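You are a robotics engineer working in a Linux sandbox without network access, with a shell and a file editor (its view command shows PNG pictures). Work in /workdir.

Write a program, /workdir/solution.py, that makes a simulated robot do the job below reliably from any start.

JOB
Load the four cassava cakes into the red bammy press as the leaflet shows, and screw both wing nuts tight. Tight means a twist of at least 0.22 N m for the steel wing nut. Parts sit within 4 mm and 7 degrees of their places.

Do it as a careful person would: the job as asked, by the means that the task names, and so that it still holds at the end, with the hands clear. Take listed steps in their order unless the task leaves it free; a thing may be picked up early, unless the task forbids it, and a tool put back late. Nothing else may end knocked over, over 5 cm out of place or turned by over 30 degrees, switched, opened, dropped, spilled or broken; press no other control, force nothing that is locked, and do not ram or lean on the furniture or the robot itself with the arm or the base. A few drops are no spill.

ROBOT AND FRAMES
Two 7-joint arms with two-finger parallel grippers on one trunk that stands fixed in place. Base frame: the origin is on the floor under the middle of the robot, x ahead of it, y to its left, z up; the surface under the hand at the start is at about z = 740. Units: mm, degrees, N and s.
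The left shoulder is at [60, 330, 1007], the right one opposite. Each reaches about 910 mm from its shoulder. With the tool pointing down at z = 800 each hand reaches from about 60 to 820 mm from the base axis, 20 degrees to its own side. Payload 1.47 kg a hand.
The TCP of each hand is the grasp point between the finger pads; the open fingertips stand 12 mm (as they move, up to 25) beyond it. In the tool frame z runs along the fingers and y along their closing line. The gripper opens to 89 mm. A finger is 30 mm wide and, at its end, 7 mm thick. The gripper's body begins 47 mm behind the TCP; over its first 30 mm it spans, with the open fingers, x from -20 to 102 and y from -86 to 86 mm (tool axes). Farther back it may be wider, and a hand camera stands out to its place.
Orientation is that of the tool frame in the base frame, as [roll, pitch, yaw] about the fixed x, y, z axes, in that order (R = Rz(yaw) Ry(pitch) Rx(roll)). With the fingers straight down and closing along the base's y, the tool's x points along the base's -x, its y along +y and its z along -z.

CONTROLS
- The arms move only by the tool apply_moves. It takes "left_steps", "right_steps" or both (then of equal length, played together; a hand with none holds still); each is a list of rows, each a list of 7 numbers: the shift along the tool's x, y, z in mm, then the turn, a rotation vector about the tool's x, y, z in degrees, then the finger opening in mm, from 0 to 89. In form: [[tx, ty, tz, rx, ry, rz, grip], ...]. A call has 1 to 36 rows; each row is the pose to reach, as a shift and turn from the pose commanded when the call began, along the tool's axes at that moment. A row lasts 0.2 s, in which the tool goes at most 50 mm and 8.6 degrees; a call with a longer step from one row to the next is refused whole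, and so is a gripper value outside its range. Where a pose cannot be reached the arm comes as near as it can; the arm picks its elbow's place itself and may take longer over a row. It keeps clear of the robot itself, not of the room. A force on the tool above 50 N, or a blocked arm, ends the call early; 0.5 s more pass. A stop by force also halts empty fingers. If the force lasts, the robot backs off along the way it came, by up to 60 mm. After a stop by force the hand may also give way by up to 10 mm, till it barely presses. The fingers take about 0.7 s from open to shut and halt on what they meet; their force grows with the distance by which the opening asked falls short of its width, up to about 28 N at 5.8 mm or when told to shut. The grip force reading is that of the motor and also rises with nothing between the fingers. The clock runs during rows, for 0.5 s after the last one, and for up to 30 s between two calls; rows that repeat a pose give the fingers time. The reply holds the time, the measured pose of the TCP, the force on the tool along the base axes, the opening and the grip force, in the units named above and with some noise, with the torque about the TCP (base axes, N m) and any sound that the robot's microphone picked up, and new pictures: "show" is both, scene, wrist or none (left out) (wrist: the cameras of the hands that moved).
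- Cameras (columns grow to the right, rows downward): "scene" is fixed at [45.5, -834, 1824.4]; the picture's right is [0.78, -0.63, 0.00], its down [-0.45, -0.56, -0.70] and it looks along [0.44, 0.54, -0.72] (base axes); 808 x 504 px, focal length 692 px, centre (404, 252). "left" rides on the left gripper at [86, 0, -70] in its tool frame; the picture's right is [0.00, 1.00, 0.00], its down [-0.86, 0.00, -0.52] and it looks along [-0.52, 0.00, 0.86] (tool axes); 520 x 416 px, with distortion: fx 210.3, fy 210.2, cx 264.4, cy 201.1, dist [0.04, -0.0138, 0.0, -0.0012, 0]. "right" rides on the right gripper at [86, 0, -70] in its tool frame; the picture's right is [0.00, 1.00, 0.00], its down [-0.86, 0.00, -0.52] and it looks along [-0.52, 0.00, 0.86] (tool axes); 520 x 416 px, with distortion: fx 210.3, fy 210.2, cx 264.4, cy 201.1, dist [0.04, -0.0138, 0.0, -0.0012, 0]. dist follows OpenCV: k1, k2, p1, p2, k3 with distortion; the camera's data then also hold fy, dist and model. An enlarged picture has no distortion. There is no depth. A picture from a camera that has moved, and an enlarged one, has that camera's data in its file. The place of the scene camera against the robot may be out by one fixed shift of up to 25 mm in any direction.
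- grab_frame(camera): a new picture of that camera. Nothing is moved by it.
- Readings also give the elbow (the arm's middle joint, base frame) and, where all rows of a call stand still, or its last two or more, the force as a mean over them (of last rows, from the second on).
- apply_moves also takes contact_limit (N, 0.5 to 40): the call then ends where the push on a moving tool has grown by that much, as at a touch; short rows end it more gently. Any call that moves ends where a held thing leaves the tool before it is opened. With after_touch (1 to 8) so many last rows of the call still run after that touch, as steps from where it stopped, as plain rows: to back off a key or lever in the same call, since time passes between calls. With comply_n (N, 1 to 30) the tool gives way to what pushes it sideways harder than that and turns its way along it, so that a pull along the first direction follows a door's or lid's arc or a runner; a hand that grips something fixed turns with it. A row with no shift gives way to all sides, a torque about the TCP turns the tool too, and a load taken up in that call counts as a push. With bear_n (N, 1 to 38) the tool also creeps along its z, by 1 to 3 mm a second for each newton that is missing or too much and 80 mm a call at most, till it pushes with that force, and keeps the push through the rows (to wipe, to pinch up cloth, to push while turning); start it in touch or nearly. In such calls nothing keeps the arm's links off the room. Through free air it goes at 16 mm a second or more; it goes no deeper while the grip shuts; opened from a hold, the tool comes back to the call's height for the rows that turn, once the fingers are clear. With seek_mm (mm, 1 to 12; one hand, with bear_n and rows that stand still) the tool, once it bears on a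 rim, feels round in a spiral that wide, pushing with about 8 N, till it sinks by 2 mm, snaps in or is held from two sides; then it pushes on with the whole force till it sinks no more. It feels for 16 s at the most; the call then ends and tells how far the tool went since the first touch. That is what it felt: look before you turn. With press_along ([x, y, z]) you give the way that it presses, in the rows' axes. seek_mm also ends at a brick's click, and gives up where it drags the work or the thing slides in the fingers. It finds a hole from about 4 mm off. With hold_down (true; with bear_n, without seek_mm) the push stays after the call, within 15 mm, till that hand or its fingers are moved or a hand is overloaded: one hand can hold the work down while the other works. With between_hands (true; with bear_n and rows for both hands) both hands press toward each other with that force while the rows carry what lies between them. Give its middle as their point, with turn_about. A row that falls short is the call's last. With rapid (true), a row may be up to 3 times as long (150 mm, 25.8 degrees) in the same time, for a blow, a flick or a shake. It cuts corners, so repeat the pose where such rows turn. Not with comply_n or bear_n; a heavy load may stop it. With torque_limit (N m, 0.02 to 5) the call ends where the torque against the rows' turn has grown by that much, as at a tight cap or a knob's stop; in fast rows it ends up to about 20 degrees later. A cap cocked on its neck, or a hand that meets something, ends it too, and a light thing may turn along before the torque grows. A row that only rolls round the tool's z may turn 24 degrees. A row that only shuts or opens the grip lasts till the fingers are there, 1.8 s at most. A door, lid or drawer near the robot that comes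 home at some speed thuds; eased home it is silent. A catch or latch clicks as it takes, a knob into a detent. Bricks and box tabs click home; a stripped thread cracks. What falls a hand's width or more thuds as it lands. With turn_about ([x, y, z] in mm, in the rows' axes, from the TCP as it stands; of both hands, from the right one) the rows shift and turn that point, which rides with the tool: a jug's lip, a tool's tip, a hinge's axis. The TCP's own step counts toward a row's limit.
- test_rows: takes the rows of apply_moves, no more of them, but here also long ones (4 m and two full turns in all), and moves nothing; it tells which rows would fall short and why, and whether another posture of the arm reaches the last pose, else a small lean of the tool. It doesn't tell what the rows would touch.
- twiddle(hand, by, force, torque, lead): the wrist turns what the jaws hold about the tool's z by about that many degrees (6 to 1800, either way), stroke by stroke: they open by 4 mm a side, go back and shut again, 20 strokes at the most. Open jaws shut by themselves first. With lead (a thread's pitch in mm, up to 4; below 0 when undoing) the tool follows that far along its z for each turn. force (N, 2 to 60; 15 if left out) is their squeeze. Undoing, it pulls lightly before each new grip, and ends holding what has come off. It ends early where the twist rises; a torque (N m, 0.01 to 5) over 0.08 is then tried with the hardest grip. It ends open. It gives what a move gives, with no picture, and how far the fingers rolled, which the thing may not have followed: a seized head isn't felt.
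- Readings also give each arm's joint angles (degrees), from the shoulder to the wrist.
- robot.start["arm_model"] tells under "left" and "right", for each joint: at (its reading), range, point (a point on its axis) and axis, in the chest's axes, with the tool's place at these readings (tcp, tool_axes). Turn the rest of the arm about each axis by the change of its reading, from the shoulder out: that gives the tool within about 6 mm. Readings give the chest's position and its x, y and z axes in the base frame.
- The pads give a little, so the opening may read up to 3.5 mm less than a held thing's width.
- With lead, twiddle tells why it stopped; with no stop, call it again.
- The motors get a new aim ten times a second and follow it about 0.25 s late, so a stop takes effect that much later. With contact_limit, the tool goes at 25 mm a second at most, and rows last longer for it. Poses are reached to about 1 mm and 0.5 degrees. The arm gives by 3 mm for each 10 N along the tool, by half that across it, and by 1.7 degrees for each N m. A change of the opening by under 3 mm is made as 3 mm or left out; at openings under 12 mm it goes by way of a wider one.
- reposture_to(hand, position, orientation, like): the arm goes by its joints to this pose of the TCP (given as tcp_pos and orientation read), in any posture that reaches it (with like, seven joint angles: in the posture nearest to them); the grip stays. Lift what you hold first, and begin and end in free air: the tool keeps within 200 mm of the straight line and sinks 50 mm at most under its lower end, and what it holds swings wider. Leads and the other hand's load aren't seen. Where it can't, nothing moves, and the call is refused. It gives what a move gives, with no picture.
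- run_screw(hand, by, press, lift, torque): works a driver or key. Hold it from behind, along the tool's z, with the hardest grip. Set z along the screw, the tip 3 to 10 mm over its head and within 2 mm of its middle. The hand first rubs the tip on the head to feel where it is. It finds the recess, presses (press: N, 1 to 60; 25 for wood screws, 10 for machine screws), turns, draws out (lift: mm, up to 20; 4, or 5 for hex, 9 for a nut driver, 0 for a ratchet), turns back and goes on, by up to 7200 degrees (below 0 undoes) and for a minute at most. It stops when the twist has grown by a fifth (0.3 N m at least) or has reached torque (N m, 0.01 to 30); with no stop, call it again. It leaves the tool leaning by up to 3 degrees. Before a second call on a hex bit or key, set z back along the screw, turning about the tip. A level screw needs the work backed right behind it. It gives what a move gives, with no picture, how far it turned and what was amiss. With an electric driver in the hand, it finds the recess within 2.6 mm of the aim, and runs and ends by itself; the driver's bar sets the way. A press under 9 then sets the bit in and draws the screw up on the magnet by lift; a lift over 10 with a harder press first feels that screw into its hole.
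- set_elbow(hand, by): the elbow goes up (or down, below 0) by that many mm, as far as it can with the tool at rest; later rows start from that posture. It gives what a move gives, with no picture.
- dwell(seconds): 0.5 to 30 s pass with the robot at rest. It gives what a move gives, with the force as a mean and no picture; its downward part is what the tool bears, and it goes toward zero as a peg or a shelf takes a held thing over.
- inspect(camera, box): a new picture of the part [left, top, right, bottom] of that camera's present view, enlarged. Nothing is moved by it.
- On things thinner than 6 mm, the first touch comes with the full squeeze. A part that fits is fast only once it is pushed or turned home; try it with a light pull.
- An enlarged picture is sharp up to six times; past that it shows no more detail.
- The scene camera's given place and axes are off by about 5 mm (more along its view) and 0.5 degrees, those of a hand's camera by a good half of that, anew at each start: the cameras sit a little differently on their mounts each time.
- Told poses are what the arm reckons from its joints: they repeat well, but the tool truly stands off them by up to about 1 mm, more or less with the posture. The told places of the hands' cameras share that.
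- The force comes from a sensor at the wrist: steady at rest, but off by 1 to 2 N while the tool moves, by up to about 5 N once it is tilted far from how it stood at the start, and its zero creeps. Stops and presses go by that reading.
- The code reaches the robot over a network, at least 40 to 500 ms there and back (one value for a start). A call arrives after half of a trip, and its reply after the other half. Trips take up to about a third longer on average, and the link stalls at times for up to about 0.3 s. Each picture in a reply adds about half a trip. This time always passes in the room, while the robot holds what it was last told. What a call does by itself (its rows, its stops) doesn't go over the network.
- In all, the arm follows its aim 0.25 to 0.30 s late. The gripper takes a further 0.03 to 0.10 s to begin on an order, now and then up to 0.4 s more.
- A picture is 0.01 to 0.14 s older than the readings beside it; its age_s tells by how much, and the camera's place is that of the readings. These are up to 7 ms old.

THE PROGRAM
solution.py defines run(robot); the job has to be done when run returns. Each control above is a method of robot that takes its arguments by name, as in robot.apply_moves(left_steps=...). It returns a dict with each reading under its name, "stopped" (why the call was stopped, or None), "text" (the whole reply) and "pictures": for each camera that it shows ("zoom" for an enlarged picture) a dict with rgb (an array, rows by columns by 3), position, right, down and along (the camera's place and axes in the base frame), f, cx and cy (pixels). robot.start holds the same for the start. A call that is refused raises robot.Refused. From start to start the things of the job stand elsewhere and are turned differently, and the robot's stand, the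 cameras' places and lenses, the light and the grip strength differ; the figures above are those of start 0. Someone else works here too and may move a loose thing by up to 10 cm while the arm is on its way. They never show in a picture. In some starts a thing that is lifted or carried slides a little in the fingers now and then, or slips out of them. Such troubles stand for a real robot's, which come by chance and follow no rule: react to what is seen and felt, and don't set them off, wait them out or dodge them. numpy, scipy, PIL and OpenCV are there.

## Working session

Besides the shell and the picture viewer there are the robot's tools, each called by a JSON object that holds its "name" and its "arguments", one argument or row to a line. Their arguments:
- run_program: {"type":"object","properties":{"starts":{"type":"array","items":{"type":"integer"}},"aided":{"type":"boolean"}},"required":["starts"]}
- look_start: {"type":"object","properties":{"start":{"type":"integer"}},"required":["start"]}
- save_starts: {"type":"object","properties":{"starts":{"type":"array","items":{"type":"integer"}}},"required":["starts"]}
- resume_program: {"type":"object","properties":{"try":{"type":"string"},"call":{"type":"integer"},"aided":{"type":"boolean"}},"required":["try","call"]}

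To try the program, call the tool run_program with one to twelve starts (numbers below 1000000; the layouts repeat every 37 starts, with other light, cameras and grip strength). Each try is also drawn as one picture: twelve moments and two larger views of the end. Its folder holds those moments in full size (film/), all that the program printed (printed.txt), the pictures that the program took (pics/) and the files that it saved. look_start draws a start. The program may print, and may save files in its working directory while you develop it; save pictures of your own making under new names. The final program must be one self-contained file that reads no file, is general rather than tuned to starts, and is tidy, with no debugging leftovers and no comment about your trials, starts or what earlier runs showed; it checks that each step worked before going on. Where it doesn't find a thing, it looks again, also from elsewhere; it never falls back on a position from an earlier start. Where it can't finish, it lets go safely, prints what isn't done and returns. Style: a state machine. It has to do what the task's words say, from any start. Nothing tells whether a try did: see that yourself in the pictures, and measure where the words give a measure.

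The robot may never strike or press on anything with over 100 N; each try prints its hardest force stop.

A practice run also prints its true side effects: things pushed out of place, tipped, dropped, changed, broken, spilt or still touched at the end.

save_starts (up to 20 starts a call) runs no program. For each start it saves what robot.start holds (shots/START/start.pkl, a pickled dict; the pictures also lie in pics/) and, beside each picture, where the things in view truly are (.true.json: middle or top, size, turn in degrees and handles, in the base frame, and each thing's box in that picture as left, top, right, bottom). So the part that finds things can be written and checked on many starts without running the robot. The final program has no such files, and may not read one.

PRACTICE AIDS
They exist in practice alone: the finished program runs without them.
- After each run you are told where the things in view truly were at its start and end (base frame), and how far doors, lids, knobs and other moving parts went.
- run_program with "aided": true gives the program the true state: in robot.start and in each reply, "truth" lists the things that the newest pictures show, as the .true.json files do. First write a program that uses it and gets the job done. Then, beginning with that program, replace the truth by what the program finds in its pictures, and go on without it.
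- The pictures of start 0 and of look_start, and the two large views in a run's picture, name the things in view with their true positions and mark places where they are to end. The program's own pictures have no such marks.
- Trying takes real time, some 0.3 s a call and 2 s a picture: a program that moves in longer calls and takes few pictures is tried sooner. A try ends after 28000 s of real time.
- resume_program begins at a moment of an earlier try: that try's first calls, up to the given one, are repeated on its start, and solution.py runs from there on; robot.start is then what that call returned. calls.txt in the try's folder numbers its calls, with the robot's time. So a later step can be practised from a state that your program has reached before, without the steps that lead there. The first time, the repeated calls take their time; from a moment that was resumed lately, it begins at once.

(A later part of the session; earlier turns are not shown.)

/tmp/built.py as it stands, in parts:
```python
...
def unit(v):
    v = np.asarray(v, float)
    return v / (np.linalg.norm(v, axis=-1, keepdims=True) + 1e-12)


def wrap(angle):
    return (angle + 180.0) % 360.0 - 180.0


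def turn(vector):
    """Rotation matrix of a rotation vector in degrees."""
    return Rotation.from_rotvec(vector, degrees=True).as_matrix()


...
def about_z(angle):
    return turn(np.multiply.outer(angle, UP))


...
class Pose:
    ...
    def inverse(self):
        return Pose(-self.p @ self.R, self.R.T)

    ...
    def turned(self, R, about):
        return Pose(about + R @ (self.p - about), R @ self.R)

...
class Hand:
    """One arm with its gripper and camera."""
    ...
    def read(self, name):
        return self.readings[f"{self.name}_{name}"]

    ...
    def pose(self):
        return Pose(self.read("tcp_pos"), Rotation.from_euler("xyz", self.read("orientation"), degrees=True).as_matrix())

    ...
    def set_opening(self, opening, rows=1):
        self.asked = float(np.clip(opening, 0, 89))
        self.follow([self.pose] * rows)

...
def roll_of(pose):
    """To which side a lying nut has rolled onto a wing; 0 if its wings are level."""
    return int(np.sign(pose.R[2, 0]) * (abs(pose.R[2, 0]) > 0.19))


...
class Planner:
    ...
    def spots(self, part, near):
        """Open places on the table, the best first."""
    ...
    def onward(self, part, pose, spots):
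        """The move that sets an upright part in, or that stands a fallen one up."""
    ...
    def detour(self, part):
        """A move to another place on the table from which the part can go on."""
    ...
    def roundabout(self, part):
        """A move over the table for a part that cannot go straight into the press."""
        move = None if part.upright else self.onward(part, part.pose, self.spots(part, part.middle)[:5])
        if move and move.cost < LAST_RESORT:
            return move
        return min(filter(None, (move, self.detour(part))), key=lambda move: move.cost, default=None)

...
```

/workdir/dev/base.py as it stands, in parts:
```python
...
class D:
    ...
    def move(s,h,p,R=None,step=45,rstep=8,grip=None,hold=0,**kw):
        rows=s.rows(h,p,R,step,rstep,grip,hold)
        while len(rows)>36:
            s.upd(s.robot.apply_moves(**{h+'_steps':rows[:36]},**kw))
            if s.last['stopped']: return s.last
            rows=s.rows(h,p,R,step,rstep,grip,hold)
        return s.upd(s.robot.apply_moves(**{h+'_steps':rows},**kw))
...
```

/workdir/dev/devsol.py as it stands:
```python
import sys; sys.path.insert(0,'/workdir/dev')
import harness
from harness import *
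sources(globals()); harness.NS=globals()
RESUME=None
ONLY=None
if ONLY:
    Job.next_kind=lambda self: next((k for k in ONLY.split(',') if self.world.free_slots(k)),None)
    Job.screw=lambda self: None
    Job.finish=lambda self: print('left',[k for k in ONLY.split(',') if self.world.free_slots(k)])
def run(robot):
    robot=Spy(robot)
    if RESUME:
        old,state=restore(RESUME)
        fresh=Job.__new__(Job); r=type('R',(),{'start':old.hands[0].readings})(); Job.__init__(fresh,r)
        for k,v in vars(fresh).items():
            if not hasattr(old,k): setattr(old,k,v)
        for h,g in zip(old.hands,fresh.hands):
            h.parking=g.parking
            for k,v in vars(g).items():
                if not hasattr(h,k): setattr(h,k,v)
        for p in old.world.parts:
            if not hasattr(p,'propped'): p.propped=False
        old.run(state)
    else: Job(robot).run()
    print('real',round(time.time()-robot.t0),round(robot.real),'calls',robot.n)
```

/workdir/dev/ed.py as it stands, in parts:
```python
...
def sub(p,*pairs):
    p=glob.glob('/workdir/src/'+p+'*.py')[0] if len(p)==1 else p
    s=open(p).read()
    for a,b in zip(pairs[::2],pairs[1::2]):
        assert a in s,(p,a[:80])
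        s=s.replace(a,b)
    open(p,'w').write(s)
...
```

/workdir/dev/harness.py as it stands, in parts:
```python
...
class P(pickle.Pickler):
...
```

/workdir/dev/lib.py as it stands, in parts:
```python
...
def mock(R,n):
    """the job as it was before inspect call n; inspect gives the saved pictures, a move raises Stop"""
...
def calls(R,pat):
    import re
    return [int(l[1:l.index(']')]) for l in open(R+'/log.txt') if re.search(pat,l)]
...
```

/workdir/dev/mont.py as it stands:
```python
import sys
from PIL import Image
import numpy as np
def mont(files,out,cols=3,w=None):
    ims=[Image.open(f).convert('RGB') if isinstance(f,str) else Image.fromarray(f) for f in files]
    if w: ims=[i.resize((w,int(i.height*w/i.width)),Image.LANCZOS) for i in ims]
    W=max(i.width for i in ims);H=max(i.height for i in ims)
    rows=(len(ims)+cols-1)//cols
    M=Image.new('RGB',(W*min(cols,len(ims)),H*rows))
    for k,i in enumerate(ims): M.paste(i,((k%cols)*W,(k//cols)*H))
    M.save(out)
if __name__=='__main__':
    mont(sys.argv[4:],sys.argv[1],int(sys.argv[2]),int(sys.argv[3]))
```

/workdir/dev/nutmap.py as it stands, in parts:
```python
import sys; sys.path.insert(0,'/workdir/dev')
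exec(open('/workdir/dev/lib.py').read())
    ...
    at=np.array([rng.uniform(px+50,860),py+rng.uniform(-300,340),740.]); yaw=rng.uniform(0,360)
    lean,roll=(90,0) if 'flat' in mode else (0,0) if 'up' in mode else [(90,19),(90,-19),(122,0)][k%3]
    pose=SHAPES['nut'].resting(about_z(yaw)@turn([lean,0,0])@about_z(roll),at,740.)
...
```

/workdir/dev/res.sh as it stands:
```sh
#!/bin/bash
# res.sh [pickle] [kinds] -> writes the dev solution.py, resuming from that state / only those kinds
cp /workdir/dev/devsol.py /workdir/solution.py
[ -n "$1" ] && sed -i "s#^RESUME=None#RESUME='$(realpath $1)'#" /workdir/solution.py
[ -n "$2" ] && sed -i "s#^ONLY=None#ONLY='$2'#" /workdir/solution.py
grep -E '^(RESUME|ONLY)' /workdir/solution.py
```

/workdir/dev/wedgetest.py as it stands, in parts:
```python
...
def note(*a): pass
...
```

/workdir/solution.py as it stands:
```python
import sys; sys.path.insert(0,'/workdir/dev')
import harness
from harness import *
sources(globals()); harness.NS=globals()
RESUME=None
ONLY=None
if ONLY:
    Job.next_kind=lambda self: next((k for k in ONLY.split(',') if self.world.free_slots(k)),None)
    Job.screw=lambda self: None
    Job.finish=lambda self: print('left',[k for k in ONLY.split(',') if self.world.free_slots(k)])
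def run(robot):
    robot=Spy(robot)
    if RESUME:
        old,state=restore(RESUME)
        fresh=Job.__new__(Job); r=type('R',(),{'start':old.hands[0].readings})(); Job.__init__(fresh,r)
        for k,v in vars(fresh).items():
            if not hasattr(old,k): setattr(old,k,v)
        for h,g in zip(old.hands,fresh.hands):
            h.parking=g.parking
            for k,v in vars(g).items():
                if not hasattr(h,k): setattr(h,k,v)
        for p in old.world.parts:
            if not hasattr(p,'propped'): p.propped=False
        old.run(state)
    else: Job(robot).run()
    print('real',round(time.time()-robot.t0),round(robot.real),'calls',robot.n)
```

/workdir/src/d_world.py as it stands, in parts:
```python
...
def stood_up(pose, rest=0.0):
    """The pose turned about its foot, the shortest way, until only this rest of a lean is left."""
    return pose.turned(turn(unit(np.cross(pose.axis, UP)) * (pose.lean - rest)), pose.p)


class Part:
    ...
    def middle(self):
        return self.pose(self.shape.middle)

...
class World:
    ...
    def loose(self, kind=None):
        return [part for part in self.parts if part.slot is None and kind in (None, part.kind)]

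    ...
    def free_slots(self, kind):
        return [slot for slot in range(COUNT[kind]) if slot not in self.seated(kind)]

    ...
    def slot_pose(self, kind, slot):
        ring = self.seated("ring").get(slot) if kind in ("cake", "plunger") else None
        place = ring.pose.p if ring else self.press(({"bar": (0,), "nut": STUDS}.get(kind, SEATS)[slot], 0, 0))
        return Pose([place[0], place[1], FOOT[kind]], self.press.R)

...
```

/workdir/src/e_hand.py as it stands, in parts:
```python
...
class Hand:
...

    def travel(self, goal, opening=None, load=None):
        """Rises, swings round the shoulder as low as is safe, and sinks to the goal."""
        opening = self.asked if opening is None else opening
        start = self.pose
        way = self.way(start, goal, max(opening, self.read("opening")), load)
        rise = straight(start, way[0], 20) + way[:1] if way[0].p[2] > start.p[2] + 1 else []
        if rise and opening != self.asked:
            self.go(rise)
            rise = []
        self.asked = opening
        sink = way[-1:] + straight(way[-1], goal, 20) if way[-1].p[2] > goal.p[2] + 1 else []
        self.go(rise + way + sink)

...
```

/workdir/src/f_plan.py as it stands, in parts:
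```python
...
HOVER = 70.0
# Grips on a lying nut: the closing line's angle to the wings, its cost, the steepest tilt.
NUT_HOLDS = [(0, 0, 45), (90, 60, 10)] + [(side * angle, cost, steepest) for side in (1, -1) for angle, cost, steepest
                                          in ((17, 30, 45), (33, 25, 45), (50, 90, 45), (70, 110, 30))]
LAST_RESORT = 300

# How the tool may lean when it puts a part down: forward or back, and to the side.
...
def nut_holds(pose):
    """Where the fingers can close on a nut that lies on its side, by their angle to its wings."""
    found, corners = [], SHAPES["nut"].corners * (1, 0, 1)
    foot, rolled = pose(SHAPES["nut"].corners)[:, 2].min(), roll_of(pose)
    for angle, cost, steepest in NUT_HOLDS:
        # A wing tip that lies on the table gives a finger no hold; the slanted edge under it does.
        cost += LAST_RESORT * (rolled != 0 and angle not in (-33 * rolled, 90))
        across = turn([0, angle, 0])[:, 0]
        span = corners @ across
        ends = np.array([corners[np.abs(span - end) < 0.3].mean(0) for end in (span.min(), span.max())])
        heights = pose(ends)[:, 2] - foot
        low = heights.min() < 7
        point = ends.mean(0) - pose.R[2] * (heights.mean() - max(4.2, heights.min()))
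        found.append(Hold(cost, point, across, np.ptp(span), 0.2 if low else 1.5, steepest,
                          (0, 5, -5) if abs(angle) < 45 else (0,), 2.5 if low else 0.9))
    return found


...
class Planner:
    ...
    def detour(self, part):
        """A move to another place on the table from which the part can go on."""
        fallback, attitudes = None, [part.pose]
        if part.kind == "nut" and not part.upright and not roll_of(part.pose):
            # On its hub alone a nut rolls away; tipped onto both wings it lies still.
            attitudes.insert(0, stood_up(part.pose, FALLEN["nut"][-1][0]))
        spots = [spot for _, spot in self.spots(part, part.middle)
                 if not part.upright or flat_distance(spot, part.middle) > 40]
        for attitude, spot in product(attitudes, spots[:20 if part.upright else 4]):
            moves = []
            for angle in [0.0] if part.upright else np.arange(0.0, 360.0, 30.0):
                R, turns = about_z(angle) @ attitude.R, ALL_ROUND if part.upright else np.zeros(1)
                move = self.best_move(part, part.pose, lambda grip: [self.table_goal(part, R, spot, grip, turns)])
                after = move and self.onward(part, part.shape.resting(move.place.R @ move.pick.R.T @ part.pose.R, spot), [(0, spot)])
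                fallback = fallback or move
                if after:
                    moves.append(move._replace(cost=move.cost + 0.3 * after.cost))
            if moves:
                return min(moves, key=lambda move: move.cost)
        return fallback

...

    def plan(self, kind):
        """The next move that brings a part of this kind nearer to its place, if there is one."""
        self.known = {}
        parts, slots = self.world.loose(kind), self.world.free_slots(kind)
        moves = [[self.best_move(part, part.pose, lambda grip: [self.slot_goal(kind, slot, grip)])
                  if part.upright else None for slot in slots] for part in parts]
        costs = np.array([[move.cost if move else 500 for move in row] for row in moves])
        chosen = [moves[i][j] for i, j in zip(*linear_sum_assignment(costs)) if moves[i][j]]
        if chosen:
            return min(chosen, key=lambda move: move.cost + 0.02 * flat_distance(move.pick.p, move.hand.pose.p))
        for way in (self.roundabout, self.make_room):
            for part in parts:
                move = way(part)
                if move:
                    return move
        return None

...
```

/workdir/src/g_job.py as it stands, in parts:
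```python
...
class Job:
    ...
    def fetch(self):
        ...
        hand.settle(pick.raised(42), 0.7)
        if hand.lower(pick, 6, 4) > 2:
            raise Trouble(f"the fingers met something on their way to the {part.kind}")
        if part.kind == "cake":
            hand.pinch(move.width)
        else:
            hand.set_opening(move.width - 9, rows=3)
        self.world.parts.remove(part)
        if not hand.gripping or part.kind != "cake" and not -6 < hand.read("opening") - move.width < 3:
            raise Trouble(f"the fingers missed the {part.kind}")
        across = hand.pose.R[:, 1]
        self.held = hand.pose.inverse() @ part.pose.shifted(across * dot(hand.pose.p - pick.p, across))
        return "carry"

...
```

```bash
cd /workdir
cat dev/ed.py; python - <<'E'
import sys; sys.path.insert(0,'/workdir/dev')
from ed import *
sub('f','''NUT_HOLDS = [(0, 0, 45), (90, 60, 10)] + [(side * angle, cost, steepest) for side in (1, -1) for angle, cost, steepest
                                          in ((17, 30, 45), (33, 25, 45), (50, 90, 45), (70, 110, 30))]''',
'''NUT_HOLDS = [(0, 0), (90, 60)] + [(side * angle, cost) for side in (1, -1)
                                  for angle, cost in ((17, 30), (33, 25), (48, 90), (62, 110), (76, 110))]''')
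sub('f',"# Grips on a lying nut: the closing line's angle to the wings, its cost, the steepest tilt.","# Grips on a lying nut: the closing line's angle to the wings, and its cost.")
sub('f','for angle, cost, steepest in NUT_HOLDS:','for angle, cost in NUT_HOLDS:')
sub('f','0.2 if low else 1.5, steepest,','0.2 if low else 1.5, 45,')
E
sed -i "s/lean,roll=(90,0) if 'flat' in mode/lean,roll=(179,0) if 'down' in mode else (90,0) if 'flat' in mode/" dev/nutmap.py
(timeout 280 python dev/nutmap.py 663 -141 70 1 flatroom > /tmp/m1.txt &) ; timeout 280 python dev/nutmap.py 592 -200 70 2 flatroom > /tmp/m2.txt; sleep 10; for f in /tmp/m1.txt /tmp/m2.txt; do wc -l $f; grep -E "NONE|c [2-9][0-9]{2}" $f; done; timeout 100 python dev/nutmap.py 592 -200 12 2 downroom
```

```text
import glob
def sub(p,*pairs):
    p=glob.glob('/workdir/src/'+p+'*.py')[0] if len(p)==1 else p
    s=open(p).read()
    for a,b in zip(pairs[::2],pairs[1::2]):
        assert a in s,(p,a[:80])
        s=s.replace(a,b)
    open(p,'w').write(s)
def between(p,a,b,new):
    p=glob.glob('/workdir/src/'+p+'*.py')[0]
    s=open(p).read(); i=s.index(a); j=s.index(b,i) if b else len(s)
    open(p,'w').write(s[:i]+new+s[j:])
70 /tmp/m1.txt
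[ 754. -130.] 353 90 0 | r None c 201 ang -48 tilt 5 ->lean 122 t4.3
[840. 120.] 170 90 0 | l None c 231 ang 48 tilt 45 ->lean 26 t0.9
[745. -32.] 290 90 0 | NONE t4.7
[ 814. -121.] 28 90 0 | r None c 241 ang -48 tilt 45 ->lean 26 t1.1
[ 779. -203.] 172 90 0 | r None c 225 ang 48 tilt 20 ->lean 33 t0.8
[754. -89.] 201 90 0 | NONE t7.5
70 /tmp/m2.txt
[ 822. -429.] 21 90 0 | NONE t7.5
[ 820. -425.] 348 90 0 | NONE t7.6
[858. 117.] 356 90 0 | l None c 210 ang 48 tilt 38 ->lean 122 t4.3
[819.  87.] 294 90 0 | l None c 227 ang -48 tilt 30 ->lean 28 t0.6
[ 699. -309.] 293 179 0 | r None c 197 ang 0 tilt 10 ->lean 122 t4.3
[ 662. -116.] 262 179 0 | r None c 26 ang 0 tilt 0 ->lean 179 t11.7
[ 683. -465.] 99 179 0 | r None c 78 ang 0 tilt 0 ->lean 122 t5.7
[736. -72.] 152 179 0 | r None c 172 ang 0 tilt 5 ->lean 122 t3.9
[780. 119.] 246 179 0 | l None c 142 ang 0 tilt 20 ->lean 122 t3.4
[ 727. -380.] 125 179 0 | r None c 94 ang 0 tilt 5 ->lean 122 t6.0
[753.  70.] 279 179 0 | l None c 115 ang 0 tilt 10 ->lean 122 t4.2
[711.  91.] 170 179 0 | l None c 88 ang 0 tilt 0 ->lean 122 t5.8
[ 793. -431.] 38 179 0 | r None c 129 ang 90 tilt 20 ->lean 179 t8.9
[686.  66.] 245 179 0 | l None c 149 ang 0 tilt 20 ->lean 122 t5.5
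[ 755. -120.] 310 179 0 | r None c 117 ang 0 tilt 10 ->lean 122 t4.2
[738.  71.] 221 179 0 | l None c 102 ang 0 tilt 5 ->lean 122 t4.6
```

```bash
cd /workdir && python - <<'E'
import sys; sys.path.insert(0,'/workdir/dev')
from ed import *
sub('f','''        fallback, attitudes = None, [part.pose]
''','''        fallback, attitudes = None, [part.pose.R]
''','''attitudes.insert(0, stood_up(part.pose, FALLEN["nut"][-1][0]))''','''attitudes.insert(0, turn([np.copysign(FALLEN["nut"][-1][0], part.pose.R[2, 1]), 0, 0]))''',
'about_z(angle) @ attitude.R,','about_z(angle) @ attitude,')
sub('e','''    def travel(self, goal''','''    def snatch(self):
        """Shuts step by step on something that has turned between the fingers; tells whether it is held."""
        for opening in np.arange(2.0, self.asked - 3, 6)[::-1]:
            self.set_opening(opening)
        return self.gripping and self.read("opening") > 8

    def travel(self, goal''')
sub('g','''        if not hand.gripping or part.kind != "cake" and not -6 < hand.read("opening") - move.width < 3:
''','''        as_planned = hand.gripping and (part.kind == "cake" or -6 < hand.read("opening") - move.width < 3)
        if not as_planned and not (part.kind == "nut" and not part.upright and hand.snatch()):
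''')
E
grep -n "stood_up(" src/*.py | cut -c1-170
(timeout 280 python dev/nutmap.py 663 -141 70 1 flatroomnobar > /tmp/m1.txt &) ; timeout 280 python dev/nutmap.py 592 -200 70 2 flatroomnobar > /tmp/m2.txt; sleep 10; for f in /tmp/m1.txt /tmp/m2.txt; do wc -l $f; grep -E "NONE|c [2-9][0-9]{2}" $f; done; timeout 100 python dev/nutmap.py 592 -200 6 2 downroom
```

```text
src/d_world.py:110:def stood_up(pose, rest=0.0):
src/d_world.py:255:            return Part(kind, Pose([*fit.pose.p[:2], seat.p[2]], stood_up(fit.pose).R), slot=slot)
src/g_job.py:281:        held = stood_up(hand.pose @ self.held)
src/g_job.py:315:        pose = part.shape.resting(stood_up(held).R if held.lean < 42 else held.R, held(part.shape.middle), floor)
src/g_job.py:407:        nut.pose = stood_up(fit.pose)
70 /tmp/m1.txt
[ 754. -130.] 353 90 0 | r None c 226 ang -48 tilt 20 ->lean 33 t1.2
[840. 120.] 170 90 0 | l None c 231 ang 48 tilt 45 ->lean 26 t1.2
[ 814. -121.] 28 90 0 | r None c 241 ang -48 tilt 45 ->lean 26 t1.0
70 /tmp/m2.txt
[ 822. -429.] 21 90 0 | NONE t7.3
[ 820. -425.] 348 90 0 | NONE t6.0
[858. 117.] 356 90 0 | l None c 209 ang 48 tilt 38 ->lean 122 t3.2
[819.  87.] 294 90 0 | l None c 227 ang -48 tilt 30 ->lean 28 t0.9
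[ 699. -309.] 293 179 0 | r None c 196 ang 0 tilt 10 ->lean 122 t3.7
[ 662. -116.] 262 179 0 | r None c 26 ang 0 tilt 0 ->lean 179 t9.9
[ 683. -465.] 99 179 0 | r None c 78 ang 0 tilt 0 ->lean 122 t5.0
[736. -72.] 152 179 0 | r None c 172 ang 0 tilt 5 ->lean 122 t3.5
[780. 119.] 246 179 0 | l None c 142 ang 0 tilt 20 ->lean 122 t2.9
[ 727. -380.] 125 179 0 | r None c 93 ang 0 tilt 5 ->lean 122 t5.4
```

```bash
cd /workdir && python - <<'E'
import sys; sys.path.insert(0,'/workdir/dev')
from ed import *
sub('d','''def stood_up(pose, rest=0.0):
    """The pose turned about its foot, the shortest way, until only this rest of a lean is left."""
    return pose.turned(turn(unit(np.cross(pose.axis, UP)) * (pose.lean - rest)), pose.p)''','''def stood_up(pose):
    """The pose turned upright about its foot, the shortest way."""
    return pose.turned(turn(unit(np.cross(pose.axis, UP)) * pose.lean), pose.p)''')
sub('f','''    def plan(self, kind):
        """The next move that brings a part of this kind nearer to its place, if there is one."""
        self.known = {}
        parts, slots = self.world.loose(kind), self.world.free_slots(kind)
''','''    def before_bar(self, bar):
        """A move that brings out a nut which the bar, once on its studs, would shut in."""
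        for nut in self.world.loose("nut"):
            lying, bar.pose, self.known = bar.pose, self.world.slot_pose("bar", 0), {}
            later = self.onward(nut, nut.pose, self.spots(nut, nut.middle)[:5]) or self.detour(nut)
            bar.pose, self.known = lying, {}
            cost = later.cost if later else np.inf
            now = self.roundabout(nut) if cost > AWKWARD else None
            if now and now.cost < cost - 50:
                return now
        return None

    def plan(self, kind):
        """The next move that brings a part of this kind nearer to its place, if there is one."""
        self.known = {}
        parts, slots = self.world.loose(kind), self.world.free_slots(kind)
        early = self.before_bar(parts[0]) if kind == "bar" else None
        if early:
            return early
''','LAST_RESORT = 300\n','''# The cost of an awkward move, and of one that is made only when nothing else is left.
AWKWARD, LAST_RESORT = 180, 300
''')
E
cat > /tmp/t3.py <<'E'
import sys; sys.path.insert(0,'/workdir/dev')
exec(open('/workdir/dev/lib.py').read())
for R in sorted(glob.glob('/workdir/runs/03[67]_start*')):
    ns=calls(R,'move bar')
    if not ns: continue
    job=mock(R,ns[0]+1); t=time.time()
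    m=job.planner.plan('bar')
    print(R[-12:],m.part.kind,round(m.cost),m.part.middle.round(),m.slot,m.place.p.round(),'t%.1f'%(time.time()-t),flush=True)
E
timeout 550 python /tmp/t3.py
```

```text
036_start259 bar 18 [ 467. -141.  749.] 0 [594.  -1. 849.] t0.1
036_start261 bar 18 [ 430. -226.  749.] 0 [592. -71. 849.] t2.1
036_start263 bar 19 [482. -95. 749.] 0 [ 627. -106.  849.] t2.2
036_start264 bar 20 [528. -94. 749.] 0 [661. -72. 849.] t1.6
036_start266 bar 23 [ 387. -255.  749.] 0 [ 591. -143.  849.] t3.6
036_start268 bar 19 [ 444. -100.  749.] 0 [627. -36. 849.] t4.1
036_start270 bar 22 [ 395. -187.  749.] 0 [591. -72. 849.] t6.3
036_start271 bar 20 [ 466. -232.  749.] 0 [ 594. -141.  849.] t2.0
036_start273 bar 19 [ 438. -228.  749.] 0 [ 592. -142.  849.] t7.6
036_start275 bar 20 [453. -42. 749.] 0 [664. -73. 849.] t3.3
036_start276 bar 20 [ 413. -184.  749.] 0 [594. -70. 849.] t3.2
036_start277 bar 20 [ 405. -250.  749.] 0 [ 593. -143.  849.] t3.3
037_start297 bar 18 [ 488. -239.  749.] 0 [663. -70. 849.] t0.9
037_start299 bar 18 [472.   5. 749.] 0 [592.  -3. 849.] t1.8
037_start300 bar 19 [482. -96. 749.] 0 [ 628. -108.  849.] t1.7
037_start301 bar 20 [531. -96. 749.] 0 [664. -73. 849.] t1.0
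037_start302 bar 20 [ 467. -306.  749.] 0 [ 593. -141.  849.] t3.2
037_start304 bar 19 [486. -99. 749.] 0 [662. -72. 849.] t1.5
037_start306 bar 20 [ 485. -138.  749.] 0 [ 665. -141.  849.] t1.2
037_start308 bar 20 [ 466. -231.  749.] 0 [ 593. -143.  849.] t3.0
037_start309 bar 18 [ 533. -152.  749.] 0 [662. -72. 849.] t3.5
037_start311 bar 19 [ 446. -272.  749.] 0 [ 593. -214.  849.] t2.2
037_start313 bar 20 [ 413. -185.  749.] 0 [594. -72. 849.] t3.4
037_start315 bar 20 [ 527. -108.  749.] 0 [627. -35. 849.] t2.7
```

```bash
cd /workdir && cat > /tmp/t4.py <<'E'
import sys; sys.path.insert(0,'/workdir/dev')
exec(open('/workdir/dev/lib.py').read())
R='/workdir/runs/037_start297'
job=mock(R,257); P=job.planner; w=job.world; bar=w.loose('bar')[0]
def show(m,nut):
    if not m: return None
    g=nut.pose.R.T@m.pick.R[:,1]
    return m.hand.name,m.slot,round(m.cost),'ang',round(wrap(2*np.degrees(np.arctan2(-g[2],g[0])))/2),'tilt',round(180-m.pick.lean),round((m.place@m.pick.inverse()@nut.pose).lean)
for nut in w.loose('nut'):
    lying,bar.pose,P.known=bar.pose,w.slot_pose('bar',0),{}
    print(nut.middle,show(P.onward(nut,nut.pose,P.spots(nut,nut.middle)[:5]),nut),show(P.detour(nut),nut))
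    bar.pose,P.known=lying,{}
    print('  now',show(P.roundabout(nut),nut))
E
python /tmp/t4.py
```

```text
[748.85  65.78 749.06] ('left', None, 122, 'ang', -17, 'tilt', 10, 27) ('left', None, 131, 'ang', -17, 'tilt', 10, 122)
  now ('left', None, 57, 'ang', 0, 'tilt', 10, 22)
[ 724.99 -347.47  751.4 ] ('right', 0, 27, 'ang', 0, 'tilt', 0, 0) ('right', None, 28, 'ang', 0, 'tilt', 0, 0)
  now ('right', None, 29, 'ang', 0, 'tilt', 0, 0)
```

```bash
cd /workdir && python - <<'E'
import sys; sys.path.insert(0,'/workdir/dev')
from ed import *
sub('f','''            cost = later.cost if later else np.inf
            now = self.roundabout(nut) if cost > AWKWARD else None
            if now and now.cost < cost - 50:
                return now
''','''            now = self.roundabout(nut)
            if now and (later is None or now.cost < later.cost - 50):
                return now
''','''# The cost of an awkward move, and of one that is made only when nothing else is left.
AWKWARD, LAST_RESORT = 180, 300
''','''LAST_RESORT = 300
''','which the bar, once on its studs, would shut in.','which is much harder to get at once the bar is on its studs.')
E
dev/res.sh "" nut; cat >> solution.py <<'E'

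import random
_nh=nut_holds; TRIES=[0]; PICK=[random.random()]
def nut_holds(pose):
    hs=_nh(pose)
    if TRIES[0]>=4: return hs
    r=random.Random(PICK[0])
    return [h._replace(cost=r.uniform(0,60)+400*(a==0 and not roll_of(pose) or a==-33*roll_of(pose)),tilt_cost=0.3) for h,(a,_) in zip(hs,NUT_HOLDS)]
_f=Job.fetch
def fetch(self):
    if not self.move.part.upright:
        g=self.move.part.pose.R.T@self.move.pick.R[:,1]
        note('GRAB',round(wrap(2*np.degrees(np.arctan2(-g[2],g[0])))/2),roll_of(self.move.part.pose)); TRIES[0]+=1; PICK[0]=random.random()
    return _f(self)
Job.fetch=fetch
_s=Hand.snatch
def snatch(self):
    ok=_s(self); note('SNATCH',ok,self.read('opening')); return ok
Hand.snatch=snatch
E
```

```text
RESUME=None
ONLY='nut'
```

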